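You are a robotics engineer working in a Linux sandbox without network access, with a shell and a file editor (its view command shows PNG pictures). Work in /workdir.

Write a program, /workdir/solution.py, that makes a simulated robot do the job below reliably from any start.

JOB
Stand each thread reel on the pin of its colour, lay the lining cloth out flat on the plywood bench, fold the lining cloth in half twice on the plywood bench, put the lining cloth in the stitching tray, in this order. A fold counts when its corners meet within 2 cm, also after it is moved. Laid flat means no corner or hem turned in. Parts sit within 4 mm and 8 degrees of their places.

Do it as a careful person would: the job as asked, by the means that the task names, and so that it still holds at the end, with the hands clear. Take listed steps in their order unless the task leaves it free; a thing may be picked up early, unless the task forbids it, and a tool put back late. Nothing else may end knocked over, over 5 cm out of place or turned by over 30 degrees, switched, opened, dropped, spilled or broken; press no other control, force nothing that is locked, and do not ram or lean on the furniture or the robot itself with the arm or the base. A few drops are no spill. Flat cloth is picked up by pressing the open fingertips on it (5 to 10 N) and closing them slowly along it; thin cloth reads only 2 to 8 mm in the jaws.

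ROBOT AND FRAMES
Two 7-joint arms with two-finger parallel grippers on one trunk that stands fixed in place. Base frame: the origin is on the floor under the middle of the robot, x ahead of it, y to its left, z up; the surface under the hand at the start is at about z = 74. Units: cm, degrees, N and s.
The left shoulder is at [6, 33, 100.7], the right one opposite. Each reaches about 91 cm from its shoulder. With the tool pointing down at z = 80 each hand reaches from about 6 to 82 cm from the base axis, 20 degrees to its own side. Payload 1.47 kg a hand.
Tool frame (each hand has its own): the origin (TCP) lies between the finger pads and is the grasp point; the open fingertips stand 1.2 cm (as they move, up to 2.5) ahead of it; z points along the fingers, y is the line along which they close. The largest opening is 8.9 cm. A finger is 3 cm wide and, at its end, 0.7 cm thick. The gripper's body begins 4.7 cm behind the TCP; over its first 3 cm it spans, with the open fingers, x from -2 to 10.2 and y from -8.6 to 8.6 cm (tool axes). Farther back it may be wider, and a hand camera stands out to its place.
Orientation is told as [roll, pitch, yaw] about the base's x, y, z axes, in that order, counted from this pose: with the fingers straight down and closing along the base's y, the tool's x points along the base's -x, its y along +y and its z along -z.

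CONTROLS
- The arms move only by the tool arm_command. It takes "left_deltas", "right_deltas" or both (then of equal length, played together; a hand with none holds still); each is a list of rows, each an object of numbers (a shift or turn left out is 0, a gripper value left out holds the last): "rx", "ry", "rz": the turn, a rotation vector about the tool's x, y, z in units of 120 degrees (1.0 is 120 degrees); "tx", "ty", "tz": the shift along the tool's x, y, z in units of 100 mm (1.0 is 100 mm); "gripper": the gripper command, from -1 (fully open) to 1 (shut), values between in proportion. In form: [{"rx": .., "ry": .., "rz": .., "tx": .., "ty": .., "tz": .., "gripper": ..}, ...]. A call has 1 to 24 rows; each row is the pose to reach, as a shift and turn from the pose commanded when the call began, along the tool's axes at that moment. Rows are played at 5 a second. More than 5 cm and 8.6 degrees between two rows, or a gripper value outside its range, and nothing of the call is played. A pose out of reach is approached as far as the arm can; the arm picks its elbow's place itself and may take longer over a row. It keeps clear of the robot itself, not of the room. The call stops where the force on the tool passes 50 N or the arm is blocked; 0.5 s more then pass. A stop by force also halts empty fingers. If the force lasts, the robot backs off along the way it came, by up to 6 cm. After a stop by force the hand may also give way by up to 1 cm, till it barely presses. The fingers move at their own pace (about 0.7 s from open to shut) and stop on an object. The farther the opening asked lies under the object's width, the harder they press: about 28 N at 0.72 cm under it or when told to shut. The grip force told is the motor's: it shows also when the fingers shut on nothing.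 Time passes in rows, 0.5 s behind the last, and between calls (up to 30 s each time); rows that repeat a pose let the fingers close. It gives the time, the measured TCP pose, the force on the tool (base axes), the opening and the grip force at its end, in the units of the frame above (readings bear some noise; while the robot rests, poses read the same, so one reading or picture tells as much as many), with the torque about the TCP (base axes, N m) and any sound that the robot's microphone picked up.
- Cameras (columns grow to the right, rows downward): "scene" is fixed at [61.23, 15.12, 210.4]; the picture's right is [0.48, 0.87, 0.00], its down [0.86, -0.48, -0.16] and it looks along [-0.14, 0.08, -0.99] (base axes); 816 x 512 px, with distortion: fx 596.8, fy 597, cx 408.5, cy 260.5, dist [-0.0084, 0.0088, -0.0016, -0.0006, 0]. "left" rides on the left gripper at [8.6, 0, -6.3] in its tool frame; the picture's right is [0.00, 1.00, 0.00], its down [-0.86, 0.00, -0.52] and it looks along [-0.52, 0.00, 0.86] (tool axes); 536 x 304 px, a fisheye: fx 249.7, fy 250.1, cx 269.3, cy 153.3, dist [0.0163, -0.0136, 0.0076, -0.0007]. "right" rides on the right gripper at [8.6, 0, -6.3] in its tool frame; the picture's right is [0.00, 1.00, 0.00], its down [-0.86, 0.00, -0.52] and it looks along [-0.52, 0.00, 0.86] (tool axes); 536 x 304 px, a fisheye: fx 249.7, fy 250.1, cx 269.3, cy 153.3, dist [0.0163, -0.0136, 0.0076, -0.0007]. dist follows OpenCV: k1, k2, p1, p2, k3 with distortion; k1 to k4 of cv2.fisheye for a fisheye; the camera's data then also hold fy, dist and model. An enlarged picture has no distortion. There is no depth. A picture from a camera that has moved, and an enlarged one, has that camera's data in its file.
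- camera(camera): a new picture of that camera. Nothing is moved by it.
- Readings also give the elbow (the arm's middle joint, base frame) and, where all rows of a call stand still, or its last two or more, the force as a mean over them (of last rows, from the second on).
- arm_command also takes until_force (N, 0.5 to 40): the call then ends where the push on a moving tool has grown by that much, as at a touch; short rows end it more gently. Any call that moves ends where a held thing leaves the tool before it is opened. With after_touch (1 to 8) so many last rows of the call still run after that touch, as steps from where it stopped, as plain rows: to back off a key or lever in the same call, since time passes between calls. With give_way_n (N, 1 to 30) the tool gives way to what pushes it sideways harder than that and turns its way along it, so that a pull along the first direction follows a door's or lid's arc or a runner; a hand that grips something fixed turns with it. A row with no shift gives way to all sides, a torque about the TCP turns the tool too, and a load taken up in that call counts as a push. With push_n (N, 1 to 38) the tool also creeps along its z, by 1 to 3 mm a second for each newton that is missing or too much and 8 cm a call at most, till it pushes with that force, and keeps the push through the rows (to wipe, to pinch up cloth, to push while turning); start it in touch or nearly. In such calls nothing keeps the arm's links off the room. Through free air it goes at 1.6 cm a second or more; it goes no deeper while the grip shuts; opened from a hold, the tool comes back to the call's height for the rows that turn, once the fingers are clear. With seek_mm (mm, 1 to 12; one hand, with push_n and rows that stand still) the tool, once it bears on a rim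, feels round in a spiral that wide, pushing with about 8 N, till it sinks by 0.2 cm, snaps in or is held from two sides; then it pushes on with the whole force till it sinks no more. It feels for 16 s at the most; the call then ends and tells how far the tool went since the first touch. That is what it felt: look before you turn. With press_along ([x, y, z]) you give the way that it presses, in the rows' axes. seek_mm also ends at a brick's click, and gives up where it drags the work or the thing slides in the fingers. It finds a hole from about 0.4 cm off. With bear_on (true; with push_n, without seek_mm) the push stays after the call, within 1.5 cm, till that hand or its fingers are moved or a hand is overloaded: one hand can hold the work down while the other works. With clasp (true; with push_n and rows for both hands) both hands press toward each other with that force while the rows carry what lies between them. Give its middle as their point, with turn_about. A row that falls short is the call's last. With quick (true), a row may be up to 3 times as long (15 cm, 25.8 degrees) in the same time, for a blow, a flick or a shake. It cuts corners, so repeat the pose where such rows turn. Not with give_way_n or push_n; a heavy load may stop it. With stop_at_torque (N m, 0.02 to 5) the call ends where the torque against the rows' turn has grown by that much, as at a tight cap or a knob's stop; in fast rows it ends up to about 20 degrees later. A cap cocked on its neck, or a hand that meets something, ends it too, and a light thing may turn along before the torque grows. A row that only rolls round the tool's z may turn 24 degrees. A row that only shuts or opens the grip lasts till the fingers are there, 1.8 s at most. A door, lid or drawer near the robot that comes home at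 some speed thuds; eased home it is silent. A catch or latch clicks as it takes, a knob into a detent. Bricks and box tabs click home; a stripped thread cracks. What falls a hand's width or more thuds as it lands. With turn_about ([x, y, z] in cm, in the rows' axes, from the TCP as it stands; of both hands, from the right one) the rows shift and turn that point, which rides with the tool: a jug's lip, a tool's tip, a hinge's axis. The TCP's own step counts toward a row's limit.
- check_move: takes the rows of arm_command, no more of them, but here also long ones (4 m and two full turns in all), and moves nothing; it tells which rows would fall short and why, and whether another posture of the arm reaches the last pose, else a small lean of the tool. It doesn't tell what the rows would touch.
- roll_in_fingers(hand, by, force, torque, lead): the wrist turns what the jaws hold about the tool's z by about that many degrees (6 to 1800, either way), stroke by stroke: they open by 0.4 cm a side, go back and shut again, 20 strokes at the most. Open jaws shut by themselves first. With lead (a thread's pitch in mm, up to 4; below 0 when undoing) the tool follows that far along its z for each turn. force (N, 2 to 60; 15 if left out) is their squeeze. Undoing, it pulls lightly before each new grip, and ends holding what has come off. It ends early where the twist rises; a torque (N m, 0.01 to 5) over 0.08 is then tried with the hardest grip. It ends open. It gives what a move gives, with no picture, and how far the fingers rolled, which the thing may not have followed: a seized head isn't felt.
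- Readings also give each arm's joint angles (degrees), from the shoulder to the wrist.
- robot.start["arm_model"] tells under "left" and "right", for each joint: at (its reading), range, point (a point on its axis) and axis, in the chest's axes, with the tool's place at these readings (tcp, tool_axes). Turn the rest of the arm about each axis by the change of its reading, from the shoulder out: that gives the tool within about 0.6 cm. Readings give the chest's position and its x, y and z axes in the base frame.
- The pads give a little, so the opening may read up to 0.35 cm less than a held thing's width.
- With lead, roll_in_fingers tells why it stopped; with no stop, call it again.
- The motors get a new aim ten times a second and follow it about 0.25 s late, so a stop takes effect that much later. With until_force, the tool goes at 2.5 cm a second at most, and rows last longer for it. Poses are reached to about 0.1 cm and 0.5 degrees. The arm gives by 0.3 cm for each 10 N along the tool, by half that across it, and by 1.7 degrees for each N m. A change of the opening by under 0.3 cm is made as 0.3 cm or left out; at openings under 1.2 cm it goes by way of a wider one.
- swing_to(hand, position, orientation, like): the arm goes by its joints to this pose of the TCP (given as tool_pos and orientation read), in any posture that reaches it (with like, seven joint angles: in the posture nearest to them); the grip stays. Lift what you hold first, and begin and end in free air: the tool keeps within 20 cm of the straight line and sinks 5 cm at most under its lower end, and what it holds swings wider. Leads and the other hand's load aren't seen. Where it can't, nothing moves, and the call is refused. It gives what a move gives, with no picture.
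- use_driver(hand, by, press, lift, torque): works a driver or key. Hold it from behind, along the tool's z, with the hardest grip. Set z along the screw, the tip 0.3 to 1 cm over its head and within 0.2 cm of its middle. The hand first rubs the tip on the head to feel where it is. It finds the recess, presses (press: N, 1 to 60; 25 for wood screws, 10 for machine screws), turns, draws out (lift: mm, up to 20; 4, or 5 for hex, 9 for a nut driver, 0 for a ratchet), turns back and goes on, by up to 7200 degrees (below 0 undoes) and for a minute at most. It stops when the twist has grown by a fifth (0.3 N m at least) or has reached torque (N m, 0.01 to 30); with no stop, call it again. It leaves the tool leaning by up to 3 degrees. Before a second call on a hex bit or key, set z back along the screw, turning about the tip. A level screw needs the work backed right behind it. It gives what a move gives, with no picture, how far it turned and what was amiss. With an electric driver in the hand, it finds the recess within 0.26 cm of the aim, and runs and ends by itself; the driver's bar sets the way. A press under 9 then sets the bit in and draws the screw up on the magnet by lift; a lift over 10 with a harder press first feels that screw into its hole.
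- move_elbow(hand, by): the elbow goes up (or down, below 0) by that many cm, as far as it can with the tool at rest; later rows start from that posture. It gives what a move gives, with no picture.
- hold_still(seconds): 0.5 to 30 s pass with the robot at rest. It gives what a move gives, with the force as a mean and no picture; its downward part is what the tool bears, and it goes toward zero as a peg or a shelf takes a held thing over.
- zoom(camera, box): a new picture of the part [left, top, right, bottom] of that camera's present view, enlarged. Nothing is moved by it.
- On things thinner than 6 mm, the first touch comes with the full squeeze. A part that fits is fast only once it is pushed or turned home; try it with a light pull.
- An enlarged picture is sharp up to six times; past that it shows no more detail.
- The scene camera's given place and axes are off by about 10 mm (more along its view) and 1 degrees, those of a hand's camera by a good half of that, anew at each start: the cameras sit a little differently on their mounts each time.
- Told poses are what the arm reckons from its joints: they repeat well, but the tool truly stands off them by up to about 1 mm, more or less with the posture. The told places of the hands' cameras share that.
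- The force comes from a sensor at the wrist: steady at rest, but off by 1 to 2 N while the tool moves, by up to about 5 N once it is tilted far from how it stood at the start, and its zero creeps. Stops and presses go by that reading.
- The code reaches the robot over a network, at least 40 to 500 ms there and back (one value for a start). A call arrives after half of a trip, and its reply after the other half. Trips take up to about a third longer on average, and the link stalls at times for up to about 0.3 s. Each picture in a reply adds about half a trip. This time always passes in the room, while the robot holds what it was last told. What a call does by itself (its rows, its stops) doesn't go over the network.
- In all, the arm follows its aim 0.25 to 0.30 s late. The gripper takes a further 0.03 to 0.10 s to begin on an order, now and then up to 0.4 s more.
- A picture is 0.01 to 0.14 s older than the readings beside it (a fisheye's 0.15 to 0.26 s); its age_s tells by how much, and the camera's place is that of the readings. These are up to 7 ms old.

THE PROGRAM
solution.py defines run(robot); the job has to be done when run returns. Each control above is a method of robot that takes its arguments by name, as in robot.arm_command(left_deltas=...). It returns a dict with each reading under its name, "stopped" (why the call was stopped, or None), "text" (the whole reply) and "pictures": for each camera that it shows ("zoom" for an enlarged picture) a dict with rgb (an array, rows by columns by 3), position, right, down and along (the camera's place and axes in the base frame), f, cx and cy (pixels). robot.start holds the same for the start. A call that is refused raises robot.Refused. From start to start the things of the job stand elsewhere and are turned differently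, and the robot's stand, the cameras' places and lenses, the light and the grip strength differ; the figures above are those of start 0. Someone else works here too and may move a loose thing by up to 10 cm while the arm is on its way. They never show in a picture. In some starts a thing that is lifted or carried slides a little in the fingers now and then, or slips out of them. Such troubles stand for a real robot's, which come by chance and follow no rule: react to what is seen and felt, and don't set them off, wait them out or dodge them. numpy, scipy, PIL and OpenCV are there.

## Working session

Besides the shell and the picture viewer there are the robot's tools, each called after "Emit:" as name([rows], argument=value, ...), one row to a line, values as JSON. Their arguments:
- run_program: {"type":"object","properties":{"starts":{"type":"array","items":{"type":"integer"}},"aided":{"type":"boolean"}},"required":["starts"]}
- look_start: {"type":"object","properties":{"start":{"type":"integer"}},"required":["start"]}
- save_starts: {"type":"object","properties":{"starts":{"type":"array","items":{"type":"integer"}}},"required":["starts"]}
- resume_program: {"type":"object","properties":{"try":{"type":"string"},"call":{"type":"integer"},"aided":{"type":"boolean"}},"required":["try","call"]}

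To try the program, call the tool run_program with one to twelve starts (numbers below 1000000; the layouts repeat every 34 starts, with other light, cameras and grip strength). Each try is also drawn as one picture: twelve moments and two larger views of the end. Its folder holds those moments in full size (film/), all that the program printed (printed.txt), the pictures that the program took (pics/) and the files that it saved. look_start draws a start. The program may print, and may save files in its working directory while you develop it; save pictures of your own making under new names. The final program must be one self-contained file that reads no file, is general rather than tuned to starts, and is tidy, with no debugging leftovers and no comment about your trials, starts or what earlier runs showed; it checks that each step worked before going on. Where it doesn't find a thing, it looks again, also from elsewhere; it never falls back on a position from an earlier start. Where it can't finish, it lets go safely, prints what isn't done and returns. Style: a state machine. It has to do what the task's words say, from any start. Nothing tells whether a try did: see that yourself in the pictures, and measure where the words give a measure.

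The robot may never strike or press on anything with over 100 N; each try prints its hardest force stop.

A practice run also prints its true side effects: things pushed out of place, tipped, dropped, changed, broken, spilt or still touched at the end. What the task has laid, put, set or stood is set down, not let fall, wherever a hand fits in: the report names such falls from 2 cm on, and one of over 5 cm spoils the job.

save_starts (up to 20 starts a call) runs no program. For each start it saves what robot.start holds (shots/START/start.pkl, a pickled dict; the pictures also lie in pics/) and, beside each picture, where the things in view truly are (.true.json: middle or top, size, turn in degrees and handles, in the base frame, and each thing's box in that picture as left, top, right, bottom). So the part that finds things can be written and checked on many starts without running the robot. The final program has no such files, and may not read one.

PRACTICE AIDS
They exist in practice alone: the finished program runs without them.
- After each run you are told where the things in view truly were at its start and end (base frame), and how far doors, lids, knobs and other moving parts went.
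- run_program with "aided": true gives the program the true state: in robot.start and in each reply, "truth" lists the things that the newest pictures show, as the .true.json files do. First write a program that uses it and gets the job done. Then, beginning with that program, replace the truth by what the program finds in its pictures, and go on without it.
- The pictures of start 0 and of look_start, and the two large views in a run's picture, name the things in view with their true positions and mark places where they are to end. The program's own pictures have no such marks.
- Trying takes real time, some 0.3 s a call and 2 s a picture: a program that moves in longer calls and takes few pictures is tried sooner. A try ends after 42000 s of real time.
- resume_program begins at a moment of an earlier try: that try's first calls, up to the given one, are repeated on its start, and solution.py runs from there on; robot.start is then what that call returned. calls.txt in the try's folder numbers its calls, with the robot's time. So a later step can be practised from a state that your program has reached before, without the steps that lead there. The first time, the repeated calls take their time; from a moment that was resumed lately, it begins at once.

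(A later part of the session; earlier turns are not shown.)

```bash
cd /workdir; cat src/d_view.py src/e_outline.py src/f_world.py
```

```text
# ---------------------------------------------------------------- cameras

def tones(rgb):
    """Logarithmic lightness, redness and blueness: a colour cast only shifts them."""
    red, green, blue = np.moveaxis(np.log(np.asarray(rgb, np.float32) + 8.0), -1, 0)
    return np.stack([(red + green + blue) / 3, red - green, blue - green], -1)


class Camera:
    """What is learnt of a camera: the errors of its mount and lens, and the tone in which it sees the bench."""

    def __init__(self, name, picture):
        self.name = name
        self.error = np.zeros(7)  # shift in cm, turn in degrees, focal length in per cent
        self.doubt = np.array([1.0, 1.0, 2.0, 1.0, 1.0, 1.0, 1.0]) * (1.0 if name == "scene" else 0.6)
        self.wood = np.zeros(3, np.float32)
        seen = View(self, picture).tones_at(Grid((28.0, -25.0), (95.0, 45.0), 1.0).points(BENCH_Z))
        seen = seen[(seen[..., 1] < 0.5) & (seen[..., 0] > np.nanpercentile(seen[..., 0], 40))]
        self.wood = np.median(seen, 0)


class Grid:
    """Square cells over a part of the plan; rows run along x and columns along y."""

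    def __init__(self, low, high, cell):
        self.low, self.cell = np.asarray(low, float)[:2], cell
        self.shape = tuple(np.ceil((np.asarray(high)[:2] - self.low) / cell).astype(int))

    def place(self, cells):
        return self.low + np.asarray(cells) * self.cell

    def points(self, z):
        return at(self.place(np.moveaxis(np.indices(self.shape), 0, -1)), z)

    def read(self, values, xy):
        cells = np.moveaxis((np.asarray(xy)[..., :2] - self.low) / self.cell, -1, 0)
        found = ndimage.map_coordinates(values, cells.reshape(2, -1), order=1, mode="nearest")
        return found.reshape(cells.shape[1:])


class View:
    """A picture with its camera's geometry, and balls that cover the arms as they then stood."""

    def __init__(self, camera, picture, balls=()):
        self.camera, self.picture, self.balls = camera, picture, list(balls)
        self.rgb = np.ascontiguousarray(picture["rgb"])
        self.size = np.array(self.rgb.shape[1::-1])
        self.focal = np.array([picture["f"], picture.get("fy", picture["f"])])
        self.middle = np.array([picture["cx"], picture["cy"]])
        self.told_axes = np.column_stack([picture["right"], picture["down"], picture["along"]])

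    @property
    def position(self):
        return self.picture["position"] + self.told_axes @ self.camera.error[:3]

    @property
    def axes(self):
        return self.told_axes @ turning(self.camera.error[3:6])

    def pixels(self, points, anywhere=False):
        """Where points show in the picture; NaN for those outside it."""
        x, y, z = np.moveaxis((np.asarray(points, float) - self.position) @ self.axes, -1, 0)
        radius = np.hypot(x, y) + 1e-9
        angle = np.arctan2(radius, z)
        model = self.picture.get("model")
        if model == "fisheye":
            scale = angle * np.polyval([*self.picture["dist"][3::-1], 1.0], angle ** 2) / radius
            x, y = x * scale, y * scale
        else:
            x, y = x / np.maximum(z, 1e-3), y / np.maximum(z, 1e-3)
            if model:
                k1, k2, p1, p2, k3 = self.picture["dist"]
                r2 = x * x + y * y
                scale = np.polyval([k3, k2, k1, 1.0], r2) + 2 * (p1 * y + p2 * x)
                x, y = x * scale + p2 * r2, y * scale + p1 * r2
        pixels = np.stack([x, y], -1) * self.focal * (1 + self.camera.error[6] / 100) + self.middle
        shown = (angle < 1.05) & ((pixels >= 0) & (pixels <= self.size - 1)).all(-1)
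        return np.where(shown[..., None] | anywhere, pixels, np.nan)

    def tones_at(self, points):
        """The tones seen toward points, counted from the bench's; NaN outside the picture."""
        pixels = self.pixels(points).astype(np.float32)
        lookup = np.nan_to_num(pixels).reshape(-1, pixels.shape[-2], 2)
        rgb = cv2.remap(self.rgb, lookup, None, cv2.INTER_LINEAR).reshape(*pixels.shape[:-1], 3)
        return tones(rgb) - self.camera.wood + 0 * pixels[..., :1]

    def hidden(self, points, more_balls=()):
        """Which points lie behind the arms, or behind more balls."""
        rays = unit(np.asarray(points, float) - self.position).astype(np.float32)
        behind = np.zeros(rays.shape[:-1], bool)
        for middle, radius in self.balls + list(more_balls):
            distance = length(middle - self.position)
            if distance > 2.5 * radius:
                behind |= rays @ unit(middle - self.position).astype(np.float32) > math.cos(radius / distance)
        return behind

    def slid(self, points, z):
        """Points moved along their lines of sight to a height."""
        rays = np.asarray(points, float) - self.position
        return self.position + rays * ((z - self.position[2]) / rays[..., 2])[..., None]


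def ring_mean(values, inner, outer, cell):
    reach = math.ceil(outer / cell)
    radius = np.hypot(*np.mgrid[-reach:reach + 1, -reach:reach + 1]) * cell
    kernel = ((radius >= inner) & (radius <= outer)).astype(np.float32)
    return cv2.filter2D(np.asarray(values, np.float32), -1, kernel / kernel.sum())


def peaks(score, least, apart):
    """The cells where a score tops its surroundings, best first."""
    cells = np.argwhere((score > least) & (score == ndimage.maximum_filter(score, apart)))
    return cells[np.argsort(-score[tuple(cells.T)])]


def fit_circle(view, centre, radius):
    """Fits the rim of an evenly coloured level disc near a point of its plane. Returns its middle,
    its radius and the share of the rim that is seen."""
    z, middle, rays = centre[2], np.array(centre[:2]), spokes(64)
    for span in (0.3 * radius, 0.18 * radius):
        radii = radius + np.linspace(-span, span, 41)
        seen = view.tones_at(at(middle + rays[:, None] * radii[:, None], z))
        change = length(ndimage.gaussian_filter1d(seen * [1.0, 2.0, 2.0], 2.0, axis=1, order=1, mode="nearest"))
        shown = np.isfinite(change).all(1)
        if shown.sum() < 32:
            return np.array(centre), radius, 0.0
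        change = change[shown]
        near = np.abs(np.arange(41) - change.argmax(1)[:, None]) <= 8
        weights = np.maximum(change - 0.6 * change.max(1, keepdims=True), 1e-9) * near
        rim = middle + rays[shown] * (weights @ radii / weights.sum(1))[:, None]
        for tolerance in (0.3, 0.2, 0.1, 0.06, 0.05, 0.05):
            misses = length(rim - middle) - radius
            trust = 1 / (1 + (misses / tolerance) ** 2)
            slopes = np.column_stack([unit(rim - middle), np.ones(len(rim))])
            step = np.linalg.lstsq(slopes * trust[:, None], misses * trust, rcond=None)[0]
            middle, radius = middle + step[:2], radius + step[2]
    return at(middle, z), radius, np.sum(np.abs(misses) < 0.1) / len(rays)


# ---------------------------------------------------------------- seeing the cloth

def cloth_share(seen):
    """From 0 beside the red cloth to 1 on it; a half on its edge."""
    return np.nan_to_num(np.clip(seen[..., 1] / 0.84, 0, 1) * (seen[..., 2] < 0.17 + 0.25 * seen[..., 1]))


def largest_patch(mask):
    labels, count = ndimage.label(ndimage.binary_opening(mask, iterations=2))
    if not count:
        return labels > 0
    patch = labels == 1 + np.bincount(labels.ravel())[1:].argmax()
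    return ndimage.binary_fill_holes(ndimage.binary_dilation(patch, iterations=3, mask=mask))


def fit_line(points):
    """A point of the line through points, its way from first to last, and how far they stray from it."""
    middle = points.mean(0)
    _, spread, axes = np.linalg.svd(points - middle, full_matrices=False)
    return middle, axes[0] * np.sign(axes[0] @ (points[-1] - points[0]) + 1e-9), spread[1] / math.sqrt(len(points))


def crossing(a, a_way, b, b_way):
    return a + a_way * ((b - a) @ across(b_way)) / (a_way @ across(b_way) + 1e-9)


@dataclass
class Tip:
    """A point of the cloth's outline that juts out. ways: along the outline, ahead and back.
    quality: from 0 to 1, how much it looks like a free corner of the cloth."""
    index: int
    point: np.ndarray
    ways: tuple
    quality: float


class Outline:
    """The cloth as a view shows it in the plan. rim: points around it, anticlockwise, STEP apart."""

    STEP = 0.25

    def __init__(self, view, low, high, z=BENCH_Z + CLOTH_THICKNESS):
        self.grid = Grid(low, high, 0.125)
        seen = cv2.GaussianBlur(np.nan_to_num(view.tones_at(self.grid.points(z))), (0, 0), 0.8)
        self.mask = largest_patch(cloth_share(seen) > 0.5)
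        self.area = self.mask.sum() * self.grid.cell ** 2
        if self.area < 60.0:
            raise Setback("the lining cloth is not to be seen")
        contours, _ = cv2.findContours(self.mask.astype(np.uint8), cv2.RETR_EXTERNAL, cv2.CHAIN_APPROX_NONE)
        rim = ndimage.gaussian_filter1d(self.grid.place(max(contours, key=len)[:, 0, ::-1]), 1.0, axis=0, mode="wrap")
        run = np.concatenate([[0.0], np.cumsum(length(np.diff(rim, axis=0)))])
        self.rim = np.column_stack([np.interp(np.arange(0.0, run[-1], self.STEP), run, line) for line in rim.T])
        self.depth = ndimage.distance_transform_edt(self.mask) * self.grid.cell
        lightness = seen[..., 0]
        self.creases = np.abs(cv2.GaussianBlur(lightness, (0, 0), 1.0) - cv2.GaussianBlur(lightness, (0, 0), 3.0))

    def stretch(self, index, start, end):
        """The rim's points between two distances along it from a point."""
        steps = np.linspace(start, end, round(abs(end - start) / self.STEP) + 1) / self.STEP
        return self.rim[(index + np.round(steps).astype(int)) % len(self.rim)]

    @cached_property
    def tips(self):
        ahead, back = unit(np.roll(self.rim, -8, 0) - self.rim), unit(self.rim - np.roll(self.rim, 8, 0))
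        turn = np.degrees(np.arctan2((across(back.T).T * ahead).sum(1), (back * ahead).sum(1)))
        return [self.tip(k) for k in np.flatnonzero((turn > 30) & (turn == ndimage.maximum_filter1d(turn, 21, mode="wrap")))]

    def tip(self, index):
        (a, ahead, a_stray), (b, back, b_stray) = (fit_line(self.stretch(index, 0.75 * s, 5.0 * s)) for s in (1, -1))
        point = self.rim[index]
        angle = (bearing(back) - bearing(ahead)) % 360
        blunt = length(crossing(a, ahead, b, back) - point)
        inside = point + Grid((0.0, 0.0), (6.0, 6.0), 0.25).points(0.0)[..., :2] @ np.array([ahead, back])
        inside = inside[self.grid.read(self.depth, inside) > 0.9]
        creased = np.mean(self.grid.read(self.creases, inside) > 0.02) if len(inside) else 1.0
        quality = (np.interp(angle, (15, 50, 78, 100, 125, 160), (0.5, 0.8, 1.0, 1.0, 0.3, 0.1))
                   * np.interp(blunt, (0.4, 1.2), (1.0, 0.5))
                   * np.interp(a_stray + b_stray, (0.08, 0.3), (1.0, 0.6))
                   * np.interp(creased, (0.02, 0.3), (1.0, 0.6)))
        return Tip(index, point, (ahead, back), float(quality))

    def worth(self, a, b):
        """How likely it is that the cloth falls open when it hangs from two tips: most of all if
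        a whole edge runs from the one to the other."""
        apart = length(a.point - b.point)
        run = self.STEP * min((a.index - b.index) % len(self.rim), (b.index - a.index) % len(self.rim))
        whole = max(np.interp(run - side, (-9.0, -1.0, 1.0, 5.0), (0.0, 1.0, 1.0, 0.0)) * weight
                    for side, weight in zip(CLOTH_SIDES, (1.0, 0.85)))
        straight = np.interp(apart / run, (0.82, 0.95, 0.99), (0.0, 0.8, 1.0))
        return (a.quality + b.quality + min(a.quality, b.quality)) * (0.4 + whole * straight) * min(apart / 32.0, 1.0)

    @cached_property
    def corners(self):
        """Those of the four-sided figure that fits the rim, anticlockwise."""
        corners = cv2.boxPoints(cv2.minAreaRect(self.rim.astype(np.float32))).astype(float)
        for tolerance in (3.0, 1.0):
            sides = []
            for a, b in zip(corners, np.roll(corners, -1, 0)):
                along, off = Frame(a, bearing(b - a)).local(self.rim).T
                near = (np.abs(off) < tolerance) & (along > tolerance) & (along < length(b - a) - tolerance)
                sides.append(fit_line(self.rim[near])[:2] if near.sum() > 20 else (a, unit(b - a)))
            corners = np.array([crossing(*sides[k - 1], *sides[k]) for k in range(4)])
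        return corners

    @property
    def sides(self):
        return length(np.roll(self.corners, -1, 0) - self.corners)

    @property
    def unevenness(self):
        """How far the rim and its four-sided figure are apart at the most."""
        figure = self.corners.astype(np.float32)
        return max(max(abs(cv2.pointPolygonTest(figure, tuple(point), True)) for point in self.rim[::2]),
                   length(self.rim[:, None] - self.corners).min(0).max())


def find_corner(view, corner, ways, lengths, z):
    """Where a corner of the cloth truly is, by its two edges: they leave it by ways and show for
    lengths. An edge that isn't seen leaves the corner as it is."""
    offsets = np.linspace(-3.0, 3.0, 121)
    found = np.array(corner, float)
    for along, inward, reach in zip(ways, ways[::-1], lengths):
        points = at(found + np.linspace(0.8, reach, 12)[:, None, None] * along + offsets[:, None] * inward, z)
        seen = view.tones_at(points)
        on_cloth = ndimage.uniform_filter1d(cloth_share(seen), 3) > 0.5
        unseen = ndimage.maximum_filter1d(view.hidden(points) | np.isnan(seen[..., 0]), 7)
        edges = [offsets[k] for k, out in zip(on_cloth.argmax(1), unseen) if k > 0 and not out[k]]
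        if len(edges) >= 4:
            found += np.median(edges) * inward
    return found


# ---------------------------------------------------------------- the workplace

HAND_CAMERA, HAND_CAMERA_AIM = np.array([8.6, 0.0, -6.3]), unit([-0.42, 0.0, 0.91])
TRAVEL_Z = 91.0


class Workplace:
    """What is known of the bench and the things on it, and the ways to look at them."""

    def __init__(self, body):
        self.body = body
        pictures = body.robot.start["pictures"]
        self.cameras = {name: Camera(name, pictures[name]) for name in ("scene", *HANDS)}
        self.first_views = [self.view(name, pictures[name]) for name in self.cameras]
        self.corner = find_bench(self.first_views)
        self.doubt = 2.0
        self.tray = self.board = None
        self.standing, self.seated, self.heap = {}, set(), []
        self.parkings = {}

    @property
    def bounds(self):
        return self.corner, self.corner + [BENCH_DEPTH, BENCH_WIDTH]

    def pin(self, colour):
        return self.tray.place(PINS[COLOURS.index(colour)])

    def seat(self, colour):
        """Where the top of a reel is on its pin."""
        return at(self.pin(colour), DISC_Z + REEL_HEIGHT)

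    def reel_tops(self, but=None):
        tops = {**self.standing, **{colour: self.seat(colour) for colour in self.seated}}
        return [top for colour, top in tops.items() if colour != but]

    def ground(self, xy):
        """The height of what a reel stands on at a place."""
        if (np.abs(self.tray.local(xy)) < TRAY_HALF).all():
            return DISC_Z if self.tray.local(xy)[1] > PIN_ROW - 3.4 else TRAY_FLOOR_Z
        on_board = self.board and (np.abs(self.board.local(xy)) < BOARD_HALF).all()
        return BENCH_Z + BOARD_THICKNESS if on_board else BENCH_Z

    def furniture(self):
        """The walls along the bench's left and far edges, the shelf on struts over its far right
        corner, the robot's own stand and all that is behind it."""
        (_, right), (far, left) = self.bounds
        return [block((50.0, left + 50.3), (200.0, 50.0), rounding=self.doubt),
                block((far + 50.0, 0.0), (50.0, 200.0), rounding=self.doubt),
                block((far, right), (28.5, 35.0), 130.0, 113.5, rounding=self.doubt),
                *[block((far, right + aside), (out, 1.0), 130.0, low, rounding=self.doubt)
                  for aside in (3.2, 31.7) for out, low in ((8.0, 103.0), (15.0, 107.0), (22.0, 110.5))],
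                block((4.0, 0.0), (11.5, 48.0), BENCH_Z + 1.0),
                block((-5.0, 0.0), rounding=3.0),
                block((-63.0, 0.0), (50.0, 200.0))]

    def blocks(self, but=None):
        """All that the hands must keep off, but for one reel."""
        blocks = self.furniture() + self.heap
        blocks += [block(top, top=top[2], rounding=REEL_RADIUS) for top in self.reel_tops(but)]
        x, y = np.subtract(TRAY_HALF, 0.5)
        for middle, half in (((x, 0), (0, y)), ((-x, 0), (0, y)), ((0, -y), (x, 0)), ((0, y), (x, 0))):
            blocks.append(block(self.tray.place(middle), half, TRAY_RIM_Z, yaw=self.tray.yaw, rounding=0.5))
        return blocks

    def board_blocks(self):
        board = self.board
        return [block(board.centre, BOARD_HALF, BENCH_Z + BOARD_THICKNESS, yaw=board.yaw)] if board else []

    def in_tray(self, points):
        return (np.abs(self.tray.local(points) - TRAY_BAY) < np.add(TRAY_BAY_HALF, 0.5)).all()

    def overall(self, height=86.0):
        """The furniture, and a layer over the whole bench that covers whatever may be on it."""
        return self.furniture() + [block(np.mean(self.bounds, 0), (BENCH_DEPTH / 2, BENCH_WIDTH / 2), height)]

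    def go(self, route):
        self.body.travel(route, self.overall())

    def view(self, name, picture):
        body = self.body
        arms = [body.arm[h].balls(body.joints(h)[None], body.opening(h)) for h in HANDS]
        return View(self.cameras[name], picture, [ball for middles, radii in arms for ball in zip(middles[0], radii)])

    def look(self, name):
        return self.view(name, self.body.call("camera", camera=name)["pictures"][name])

    def look_closer(self, points):
        """An enlarged picture of the scene that covers some points."""
        whole = self.first_views[0]
        pixels = whole.pixels(points, anywhere=True).reshape(-1, 2)
        low = np.clip(pixels.min(0), 0, whole.size - 60)
        box = [int(v) for v in (*low, *np.clip(pixels.max(0), low + 60, whole.size))]
        return self.view("scene", self.body.call("zoom", camera="scene", box=box)["pictures"]["zoom"])

    def nearer_hand(self, point):
        return min(HANDS, key=lambda hand: length(point[:2] - self.body.arm[hand].shoulder[:2]))

    def look_at(self, hand, target, turn=0.0, tilt=25.0, distance=28.0):
        """Points a hand's camera at a target, as nearly from the asked side as the arm can."""
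        outward = self.body.arm[hand].outward(target)
        options = []
        for t, lean, far in itertools.product(range(-100, 101, 20), (0, 12, 25, 40, 55), (0, 5, 12)):
            pose = Pose.tilted(target, outward + t, lean)
            pose = pose.shifted(-pose.axes @ (HAND_CAMERA + (distance + far) * HAND_CAMERA_AIM))
            options.append((abs(t - turn) + abs(lean - tilt) + 4 * far, [pose]))
        self.go(self.body.best_route(hand, options, MAX_OPENING, self.overall()))
        return self.look(hand)

    def parking(self, hand):
        """A place on a hand's own side, out of the other's way and the scene camera's view."""
        if (hand, self.doubt) not in self.parkings:
            arm, options = self.body.arm[hand], []
            for facing, reach, z in itertools.product(range(-20, 61, 10), (25, 30, 36), (95, 101)):
                pos = at(arm.shoulder[:2] + reach * way(SIDE[hand] * facing), z)
                options.append((2 * abs(reach - 30) - z / 3 - facing, [Pose.tilted(pos, SIDE[hand] * (facing - 15))]))
            lane = Grid(self.corner + [2.0, 20.0], self.corner + [50.0, 97.0], 1.5).points(BENCH_Z)

            def price(route):
                middles, radii = arm.balls(route.postures, PINCH_OPENING)
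                view = View(self.cameras["scene"], self.first_views[0].picture, zip(middles[0], radii))
                return route.price + 3 * view.hidden(lane).sum()

            routes = self.body.routes(hand, options, MAX_OPENING, self.overall())
            self.parkings[hand, self.doubt] = min(routes, key=lambda route: (route.room < 0, price(route)))
        return self.parkings[hand, self.doubt]

    def park(self, hand):
        route = self.parking(hand)
        if length(self.body.pose(hand).pos - route.keys[0].pos) > 1.0:
            self.go(route)

    def loose_tops(self, view, low, high):
        """The reel tops in a view but for those over the pins, which a pin on a pale disc may feign."""
        return [(top, colour) for top, colour in find_reel_tops(view, low, high)
                if length(self.tray.place(PINS) - view.slid(top, DISC_Z)[:2]).min() > DISC_RADIUS + 1.0]

    def calibrate(self, views):
        """Adjusts the cameras and the places of tray and reels till all their lines of sight meet."""
        tops = [(view, top, colour) for view in views for top, colour in self.loose_tops(view, *self.bounds)]
        named = [(top, colour) for view, top, colour in tops if colour and length(top - view.position) < 70.0]
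        reels = {colour: np.median([top for top, c in named if c == colour], 0) for _, colour in named}
        sightings = []
        for view in views:
            tray = find_tray(view, self.tray.centre - 30.0, self.tray.centre + 30.0)
            seen = {COLOURS.index(colour): disc for colour, disc in (find_discs(view, tray) if tray else {}).items()}
            for k, guess in enumerate(reels.values(), len(PINS)):
                near = min((top for v, top, _ in tops if v is view), key=lambda t: length(t - guess), default=guess + 9)
                if length(near - guess) < (4.5 if view.camera.name == "scene" else 3.0):
                    seen[k] = near
            if seen:
                sightings.append((view, list(seen), view.pixels(list(seen.values()), anywhere=True)))
        doubts = np.concatenate([camera.doubt for camera in self.cameras.values()])

        def misses(unknowns, heights, height_doubt, tolerance):
            errors, tray, places = np.split(unknowns, [len(doubts), len(doubts) + 3])
            for camera, error in zip(self.cameras.values(), errors.reshape(3, -1)):
                camera.error = error
            self.tray, self.standing = Frame(tray[:2], tray[2]), dict(zip(reels, places.reshape(-1, 3)))
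            marks = np.vstack([at(self.tray.place(PINS), DISC_Z), places.reshape(-1, 3)])
            off = np.vstack([view.pixels(marks[seen], anywhere=True) - pixels for view, seen, pixels in sightings]) / 0.5
            off /= np.sqrt(1 + length(off) / tolerance + (length(off) / (3 * tolerance)) ** 2)[:, None]
            return np.concatenate([errors / doubts, (places[2::3] - heights) / height_doubt, off.ravel()])

        unknowns = np.concatenate([0 * doubts, self.tray.centre, [self.tray.yaw], *reels.values()])
        for height_doubt, tolerance in ((0.5, 20.0), (0.03, 3.0)):
            heights = np.array([self.ground(self.standing.get(c, reels[c])) + REEL_HEIGHT for c in reels])
            unknowns = least_squares(misses, unknowns, args=(heights, height_doubt, tolerance), max_nfev=10).x
            misses(unknowns, heights, height_doubt, tolerance)
            self.board = find_board([v for v in views if v.camera.name != "right"], *self.bounds, self.tray)
        self.corner, self.doubt = find_bench(self.first_views + views[-1:]), 0.0

    def fit_tray(self, middles):
        """Moves the tray so that its pins are under the middles of their colours."""
        if middles:
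            own = np.array([PINS[COLOURS.index(colour)] for colour in middles])
            seen = np.array(list(middles.values()))[:, :2]
            yaw = bearing((own[:, 0] - own[:, 0].mean()) @ seen) if len(middles) > 2 else self.tray.yaw
            self.tray = Frame(seen.mean(0) - Frame(np.zeros(2), yaw).place(own.mean(0)), yaw)

    def note_tray(self, view):
        """Brings the tray's place up to date. Returns the middles of the free discs that show."""
        discs = {colour: middle for colour, middle in find_discs(view, self.tray).items() if colour not in self.seated}
        self.fit_tray(discs)
        return discs

    def note_reels(self, view):
        """Brings the places of the standing reels in a hand's view up to date. Returns their colours."""
        seen = set()
        for top, colour in self.loose_tops(view, view.position - 26.0, view.position + 26.0):
            top = view.slid(top, self.ground(top) + REEL_HEIGHT)
            colour = next((c for c, old in self.standing.items() if length(top - old) < 1.5), colour)
            if colour and colour not in self.seated | seen and length(self.tray.place(PINS) - top[:2]).min() > 1.5:
                self.standing[colour] = top
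                seen.add(colour)
        return seen

    def note_heap(self, view):
        """Covers the cloth with blocks that grow higher toward its middle."""
        grid = Grid(*self.bounds, 0.5)
        inside = ndimage.distance_transform_edt(largest_patch(cloth_share(view.tones_at(grid.points(76.0))) > 0.5))
        cells = np.argwhere(inside[::7, ::7] > 1) * 7
        self.heap = [block(grid.place(cell), top=min(83.0, 77.5 + 0.6 * inside[tuple(cell)]), rounding=2.0)
                     for cell in cells]

    def cloth_outline(self):
        for hand in HANDS:
            self.park(hand)
        grid = Grid(self.bounds[0] - 4.0, self.bounds[1], 0.5)
        points = grid.points(BENCH_Z)
        points = points[largest_patch(cloth_share(self.look("scene").tones_at(points)) > 0.5)]
        if not len(points):
            raise Setback("the lining cloth is not to be seen")
        view = self.look_closer(points[::5, None] + at(4.0 * spokes(8), 0.0))
        return Outline(view, points.min(0) - 4.0, points.max(0) + 4.0, self.ground(points.mean(0)) + CLOTH_THICKNESS)
```

```bash
cd /workdir; cat src/g_reels.py src/z_main.py
```

```text
# ---------------------------------------------------------------- states: the reels

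REEL_OPENING, RELEASE_OPENING = 4.8, 3.8
GRIP_TILTS = (0, 15, 30, 42, -15, 54)
SETTING_TILTS = (55, 62, 68, -45, -38)
LYING_GRIP = (1.7, 0.8)  # how far the TCP stands off a lying reel's axis, and in from its end


class ReelStates:
    """The states that find the reels and the pins, and bring them together."""

    def survey(self):
        """Looks at pins and reels from several sides; that also tells how the cameras are mounted."""
        place = self.place
        views = list(place.first_views)
        for view in views:
            place.tray = find_tray(view, *place.bounds) or place.tray
        for spot in ((45, 30), (25, 25), (60, 35), (40, 12), (40, 60)):
            if place.tray is None:
                view = place.look_at("right", at(place.corner + spot, BENCH_Z), tilt=40, distance=34)
                place.tray = find_tray(view, *place.bounds)
        if place.tray is None:
            raise Setback("the stitching tray is not to be seen")
        for turn, tilt, distance in ((60, 12, 24), (0, 40, 32), (0, 12, 21), (-60, 12, 24)):
            views.append(place.look_at("right", at(place.pin("white"), DISC_Z), turn, tilt, distance))
            place.tray = find_tray(views[-1], *place.bounds) or place.tray
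        place.park("right")
        tops = [top for view in place.first_views for top, _ in place.loose_tops(view, *place.bounds)]
        middle = np.median(tops + [at(place.corner + [25.0, 95.0], 80.0)], 0)
        for turn, tilt, distance in ((-80, 12, 26), (0, 25, 36), (0, 0, 20), (60, 12, 24)):
            views.append(place.look_at("left", middle, turn, tilt, distance))
        place.park("left")
        views.append(place.look("scene"))
        place.calibrate(views)
        place.note_heap(views[-1])
        self.fallback = self.recover_reel
        return self.choose_reel

    def choose_reel(self):
        """Takes the reels in the order of their pins, from the farther end of the row."""
        place = self.place
        shoulder = self.body.arm["right"].shoulder[:2]
        order = max(COLOURS, COLOURS[::-1], key=lambda row: length(place.pin(row[0]) - shoulder))
        waiting = [colour for colour in order if colour not in place.seated and self.tries[colour] < 9]
        if not waiting:
            return self.check_reels
        self.colour = min(waiting, key=lambda colour: self.tries[colour] // 5)
        self.tries[self.colour] += 1
        return self.plan_reel if self.colour in place.standing else self.find_reel

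    def free_route(self, hand, options, opening):
        """The best route beside the parked other arm, or None. After several tries it may brush the cloth."""
        place = self.place
        blocks = [b for b in place.blocks(but=self.colour) if self.tries[self.colour] < 3 or b not in place.heap]
        return self.body.clear_route(hand, options, opening, blocks, other=place.parking(OTHER[hand]).postures)

    def reel_route(self, hand, top, tilt, opening, stand_off=0.0):
        """A route down to the grip on a reel that has its top at a point."""
        outward = self.body.arm[hand].outward(top)
        options = []
        for turn in range(-150, 151, 15):
            grip = Pose.tilted(top, outward + turn, tilt)
            above = grip.at_height(TRAVEL_Z).shifted(-stand_off * way(grip.heading))
            options.append((abs(turn) * (0.1 + max(tilt, 0) / 100), [above, grip.raised(7.5), grip]))
        return self.free_route(hand, options, opening)

    def pin_route(self, hand, tilt):
        return self.reel_route(hand, self.place.seat(self.colour), tilt, RELEASE_OPENING, max(0.0, 1.0 + tilt / 10))

    def bare_spots(self):
        """Where the top of a reel may be on bare bench between the arms, the handiest places first."""
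        place = self.place
        spots = Grid(place.corner + 7.0, place.bounds[1] - 10.0, 3.0).points(BENCH_Z + 0.5).reshape(-1, 3)
        blocks = place.blocks(but=self.colour) + [block(place.tray.centre, TRAY_HALF, yaw=place.tray.yaw)]
        if place.board:
            blocks.append(block(place.board.centre, BOARD_HALF, yaw=place.board.yaw))
        free = gaps(spots, blocks)
        reach = np.max([length(spots[:, :2] - arm.shoulder[:2]) for arm in self.body.arm.values()], 0)
        edge = spots[:, 0] - place.corner[0]
        cost = np.maximum(reach - 62, 0) + 3 * np.maximum(9 - free, 0) + np.maximum(18 - edge, 0) + reach / 50
        return [at(spots[k], BENCH_Z + REEL_HEIGHT) for k in np.argsort(cost) if free[k] > 4.0][:90:5]

    def plan_reel(self):
        """Chooses hand, grip and goal: the pin if that hand reaches it, else a spot for the next grip."""
        top = self.place.standing[self.colour]
        grips = [(hand, tilt) for tilt in GRIP_TILTS for hand in HANDS]
        pinning = [grip for grip in grips if self.pin_route(*grip)]
        taking = [(hand, tilt) for hand, tilt in grips if self.reel_route(hand, top, tilt, REEL_OPENING)]
        for hand, tilt in taking:
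            if (hand, tilt) in pinning:
                self.hand, self.tilt, self.spot = hand, tilt, None
                return self.take_reel
        for spot in self.bare_spots():
            if any(self.reel_route(hand, spot, tilt, REEL_OPENING) for hand, tilt in pinning):
                for hand, tilt in taking:
                    if self.reel_route(hand, spot, tilt, RELEASE_OPENING):
                        self.hand, self.tilt, self.spot = hand, tilt, spot
                        return self.take_reel
        raise Setback(f"no hand can bring the {self.colour} reel on")

    def holds_reel(self):
        return self.gripping and 2.0 < self.body.opening(self.hand) < 6.2

    def grip_and_lift(self, grip, above):
        body, hand = self.body, self.hand
        body.move({hand: grip}, until_force=8)
        self.gripping = True
        self.place.standing.pop(self.colour, None)
        self.last_seen = grip.pos
        body.move({"open": {hand: 0.0}, hand: grip, "wait": 0.4}, {hand: grip.raised(1.0)}, {hand: above})
        if not self.holds_reel():
            raise Setback(f"the {self.colour} reel is not in the fingers")

    def let_go(self, opening=RELEASE_OPENING):
        hand, here = self.hand, self.body.pose(self.hand)
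        self.gripping, self.last_seen = False, here.pos
        self.body.move({"open": {hand: opening}, "wait": 0.2}, {hand: here.raised(3.0), "speed": 8.0},
                       {hand: here.at_height(TRAVEL_Z)})

    def take_reel(self):
        body, place, hand = self.body, self.place, self.hand
        self.last_seen = place.standing[self.colour]
        route = self.reel_route(hand, self.last_seen, self.tilt, REEL_OPENING)
        place.park(OTHER[hand])
        place.go(route)
        above, _, planned = route.keys
        body.move({hand: planned.raised(4.5), "open": {hand: REEL_OPENING}})
        if self.colour not in place.note_reels(place.look(hand)):
            raise Setback(f"the {self.colour} reel is no longer where it stood")
        grip = planned.to(place.standing[self.colour])
        postures, _ = body.arm[hand].follow(body.joints(hand)[None], [[grip.raised(2.0), grip]])
        if (length(grip.pos - planned.pos) > 0.8
                or body.room(hand, postures, REEL_OPENING, place.blocks(but=self.colour)).min() < min(route.room, 0) - 2):
            body.move({hand: above})
            return self.choose_reel
        self.grip_and_lift(grip, above)
        return self.pin_reel if self.spot is None else self.set_reel_down

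    def set_reel_down(self):
        """Stands the held reel on the bench, to be gripped anew."""
        body, place, hand = self.body, self.place, self.hand
        spots = self.bare_spots() if self.spot is None else [self.spot]
        route = next(filter(None, (self.reel_route(hand, spot, self.tilt, REEL_OPENING) for spot in spots)), None)
        if route is None:
            raise Setback(f"there is nowhere to set the {self.colour} reel down")
        place.go(route)
        down = route.keys[-1]
        body.move({hand: down.raised(2.5)}, speed=15.0)
        body.attempt({hand: down.raised(-0.8)}, speed=2.0, until_force=3)
        self.let_go(REEL_OPENING)
        place.standing[self.colour] = at(down.pos, BENCH_Z + REEL_HEIGHT)
        return self.choose_reel if self.colour in place.note_reels(place.look(hand)) else self.find_reel

    def pin_reel(self):
        body, place, hand = self.body, self.place, self.hand
        route = self.pin_route(hand, self.tilt)
        if route is None:
            raise Setback(f"no clear way to the {self.colour} pin")
        place.go(route)
        discs = place.note_tray(place.look(hand))
        if self.colour not in discs:
            return self.find_pins
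        seated = route.keys[-1].to(at(discs[self.colour], DISC_Z + REEL_HEIGHT))
        lowest = seated.pos[2] - 0.7
        body.move({hand: seated.raised(7.5)}, {hand: seated.raised(5.8), "speed": 8.0})
        body.attempt({hand: seated.at_height(lowest)}, speed=2.0, until_force=3)
        if self.holds_reel() and body.pose(hand).pos[2] > lowest + 3.0:
            body.attempt({hand: body.pose(hand), "wait": 0.4}, push_n=5, seek_mm=5,
                         press_along=(-UP @ seated.axes).tolist())
            body.attempt({hand: body.pose(hand).at_height(lowest)}, speed=2.0, until_force=3)
        if not self.holds_reel() or body.pose(hand).pos[2] > lowest + 3.0:
            raise Setback(f"the {self.colour} reel has not gone on its pin")
        self.let_go()
        if self.colour not in self.seen_seated(place.look(hand), [self.colour]):
            return self.find_reel
        place.seated.add(self.colour)
        return self.choose_reel

    def find_pins(self):
        """Looks for the pins from farther off, when they aren't where they were."""
        place = self.place
        self.tries["pins"] += 1
        view = place.look_at(self.hand, at(place.pin("white"), DISC_Z), 30 * (-1) ** self.tries["pins"], 25, 32)
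        place.tray = find_tray(view, *place.bounds) or find_tray(place.look("scene"), *place.bounds) or place.tray
        place.note_tray(view)
        if self.tries["pins"] % 3 == 0:
            raise Setback(f"the {self.colour} pin is not to be seen")
        return self.pin_reel

    def seen_seated(self, view, colours):
        """The tops of those reels that a view shows upright on their pins."""
        tops = {}
        for colour in colours:
            seat = self.place.seat(colour)
            top, radius, share = fit_circle(view, seat, REEL_RADIUS)
            ring = view.tones_at(top + at(spokes(24), 0.0))
            if (share > 0.5 and abs(radius - REEL_RADIUS) < 0.12 and length(top - seat) < 0.7
                    and likeness(ring, "flange").mean() > 0.3):
                tops[colour] = top
        return tops

    def known_balls(self):
        """Balls over what may be taken for the sought reel: the other reels and its own pin's disc."""
        tops = self.place.reel_tops(but=self.colour)
        return ([(top - down * UP, 1.9) for top in tops for down in (0.0, 2.0, 4.0, 5.4)]
                + [(at(self.place.pin(self.colour), DISC_Z), DISC_RADIUS + 0.1)])

    def reel_leads(self):
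        """Yields places where the sought reel may be: near where it was, then all over the bench."""
        place = self.place
        low, high = place.bounds[0] - 1.0, place.bounds[1] + 1.0
        spots = [self.last_seen[:2], None] + [place.corner + [x, y] for x in (20, 55) for y in (95, 60, 25)]
        for spot in spots:
            if spot is None:
                for hand in HANDS:
                    place.park(hand)
                view = place.look("scene")
                place.note_heap(view)
            else:
                place.park(OTHER[place.nearer_hand(spot)])
                view = place.look_at(place.nearer_hand(spot), at(spot, BENCH_Z + 2.0), tilt=20, distance=32)
            tops = [top for top, _ in place.loose_tops(view, low, high)
                    if all(length(view.slid(top, known[2]) - known) > 2.0 for known in place.reel_tops(self.colour))]
            yield from find_blobs(view, self.colour, low, high, self.known_balls())[:2] + tops

    def find_reel(self):
        """Looks for a reel that was moved or has slipped, and tells whether it stands or lies."""
        place = self.place
        place.standing.pop(self.colour, None)
        if length(self.last_seen[:2] - place.pin(self.colour)) < 3.0:
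            place.park("left")
            if self.seen_seated(place.look_at("right", place.seat(self.colour), distance=22), [self.colour]):
                place.seated.add(self.colour)
                return self.choose_reel
        tried = []
        for lead in self.reel_leads():
            if len(tried) > 5 or any(length(lead[:2] - old[:2]) < 3.0 for old in tried):
                continue
            tried.append(lead)
            hand, views = place.nearer_hand(lead), []
            place.park(OTHER[hand])
            for turn, tilt in ((0, 0), (-70, 5), (70, 5), (0, 55)):
                views.append(place.look_at(hand, at(lead, BENCH_Z + 3.0), turn, tilt, 22))
                if self.colour in place.note_reels(views[-1]):
                    return self.choose_reel
            middle, axis, agreement = fit_reel(views, self.colour, at(lead, BENCH_Z + 2.0), self.known_balls())
            if agreement > 0.4:
                self.lying = middle, axis
                return self.right_reel
        self.tries[self.colour] += 4
        return self.choose_reel

    def right_reel(self):
        """Takes a lying reel slantwise near one end, so that a turn of the hand stands it up."""
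        middle, axis = self.lying
        off, inward = LYING_GRIP
        for tilt, hand in itertools.product(SETTING_TILTS, HANDS):
            options = []
            for up in (axis, -axis):
                down = unit(up[2] * up - UP)
                out, (c, s) = np.sign(tilt) * down, way(tilt)
                x, z = c * out + s * up, s * out - c * up
                pos = middle + (REEL_HEIGHT / 2 - inward) * up - off * down
                grip = self.body.arm[hand].unwound(Pose.from_axes(pos, np.column_stack([x, np.cross(z, x), z])))
                options.append((0.0, [grip.at_height(TRAVEL_Z), grip]))
            route = self.free_route(hand, options, REEL_OPENING)
            spots = (spot - inward * UP for spot in (self.bare_spots() if route else []))
            spot = next((spot for spot in spots if self.reel_route(hand, spot, tilt, REEL_OPENING)), None)
            if spot is not None:
                self.hand, self.tilt, self.spot = hand, tilt, spot
                self.reach_lying_reel(route, REEL_OPENING)
                return self.set_reel_down
        return self.shift_reel

    def reach_lying_reel(self, route, opening):
        above, grip = route.keys
        self.place.park(OTHER[route.hand])
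        self.place.go(route)
        self.body.move({route.hand: grip.raised(3.8), "open": {route.hand: opening}}, speed=15.0)
        self.grip_and_lift(grip, above)

    def end_grip_route(self, hand, middle, headings, tilt, aside, opening):
        options = []
        for heading in headings:
            rise = 2.3 * way(tilt)[0] + 1.5 * abs(way(tilt)[1]) - 0.9
            grip = self.body.arm[hand].unwound(Pose.tilted(middle + at(aside * way(heading), rise), heading, tilt))
            options.append((0.0, [grip.at_height(TRAVEL_Z), grip]))
        return self.free_route(hand, options, opening)

    def shift_reel(self):
        """Takes a reel that lies in a tight place by its ends and lays it where there is room."""
        middle, axis = self.lying
        headings = (bearing(axis) + 90, bearing(axis) - 90)
        for opening, aside, tilt, hand in itertools.product((7.4, 6.6), (0.0, 1.0, -1.0, -2.0), GRIP_TILTS, HANDS):
            route = self.end_grip_route(hand, middle, headings, tilt, aside, opening)
            for spot in self.bare_spots() if route else []:
                outward = self.body.arm[hand].outward(spot)
                laying = self.end_grip_route(hand, at(spot, BENCH_Z + 1.4), (outward - 70, outward + 70), tilt,
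                                             aside, opening)
                if laying:
                    self.hand, self.tilt = hand, None
                    self.reach_lying_reel(route, opening)
                    self.place.go(laying)
                    self.body.move({hand: laying.keys[-1].raised(2.0)}, speed=15.0)
                    self.body.attempt({hand: laying.keys[-1].raised(-0.5)}, speed=2.0, until_force=3)
                    self.let_go(opening)
                    return self.choose_reel
        self.tries[self.colour] += 1
        raise Setback(f"no hand can take the lying {self.colour} reel")

    def recover_reel(self):
        """After a setback: hands up, a held reel back on the bench, and another look."""
        body, place = self.body, self.place
        if self.gripping and not (self.holds_reel() and self.tilt is not None):
            self.gripping, self.last_seen = False, body.pose(self.hand).pos
            body.attempt({"open": {self.hand: MAX_OPENING}, "wait": 2.0})
        for hand in HANDS:
            body.withdraw(hand, TRAVEL_Z, place.blocks())
        if self.gripping:
            self.spot = None
            return self.set_reel_down
        place.standing.pop(self.colour, None)
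        return self.choose_reel

    def check_reels(self):
        """Makes sure that all reels stand on their pins, and where that leaves the tray."""
        place = self.place
        place.park("left")
        tops = {}
        for turn in (0, 40, -40):
            if place.seated - set(tops):
                view = place.look_at("right", place.seat("white"), turn, 25, 27)
                tops.update(self.seen_seated(view, COLOURS))
        missing, place.seated = place.seated - set(tops), set(tops)
        place.fit_tray(tops)
        for colour in missing:
            self.last_seen = place.seat(colour)
        return self.choose_reel if missing else self.begin_cloth


# ---------------------------------------------------------------- the state machine

MOST_STATES, MOST_SETBACKS, MOST_SECONDS = 400, 40, 3000.0


class Job(ReelStates, ClothStates):
    """Each state does one step, checks it and returns the next state. A setback leads to the
    fallback state of the present part of the job."""

    def __init__(self, robot):
        self.body = Body(robot)
        self.place = Workplace(self.body)
        self.fallback = self.survey
        self.tries = Counter()
        self.colour = self.hand = self.tilt = self.spot = self.lying = None
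        self.last_seen = at(self.place.corner + [25.0, 95.0], BENCH_Z)
        self.gripping, self.fold_way = False, None
        self.cloth, self.folds, self.folds_tried, self.holding = None, None, 0, []

    def run(self):
        state = self.survey
        for _ in range(MOST_STATES):
            if not state or self.tries["setbacks"] > MOST_SETBACKS or self.body.readings["time_s"] > MOST_SECONDS:
                break
            try:
                state = self.enter(state)
            except (Setback, self.body.robot.Refused):
                self.tries["setbacks"] += 1
                state = self.fallback

    def enter(self, state):
        return state()


def run(robot):
    Job(robot).run()
```

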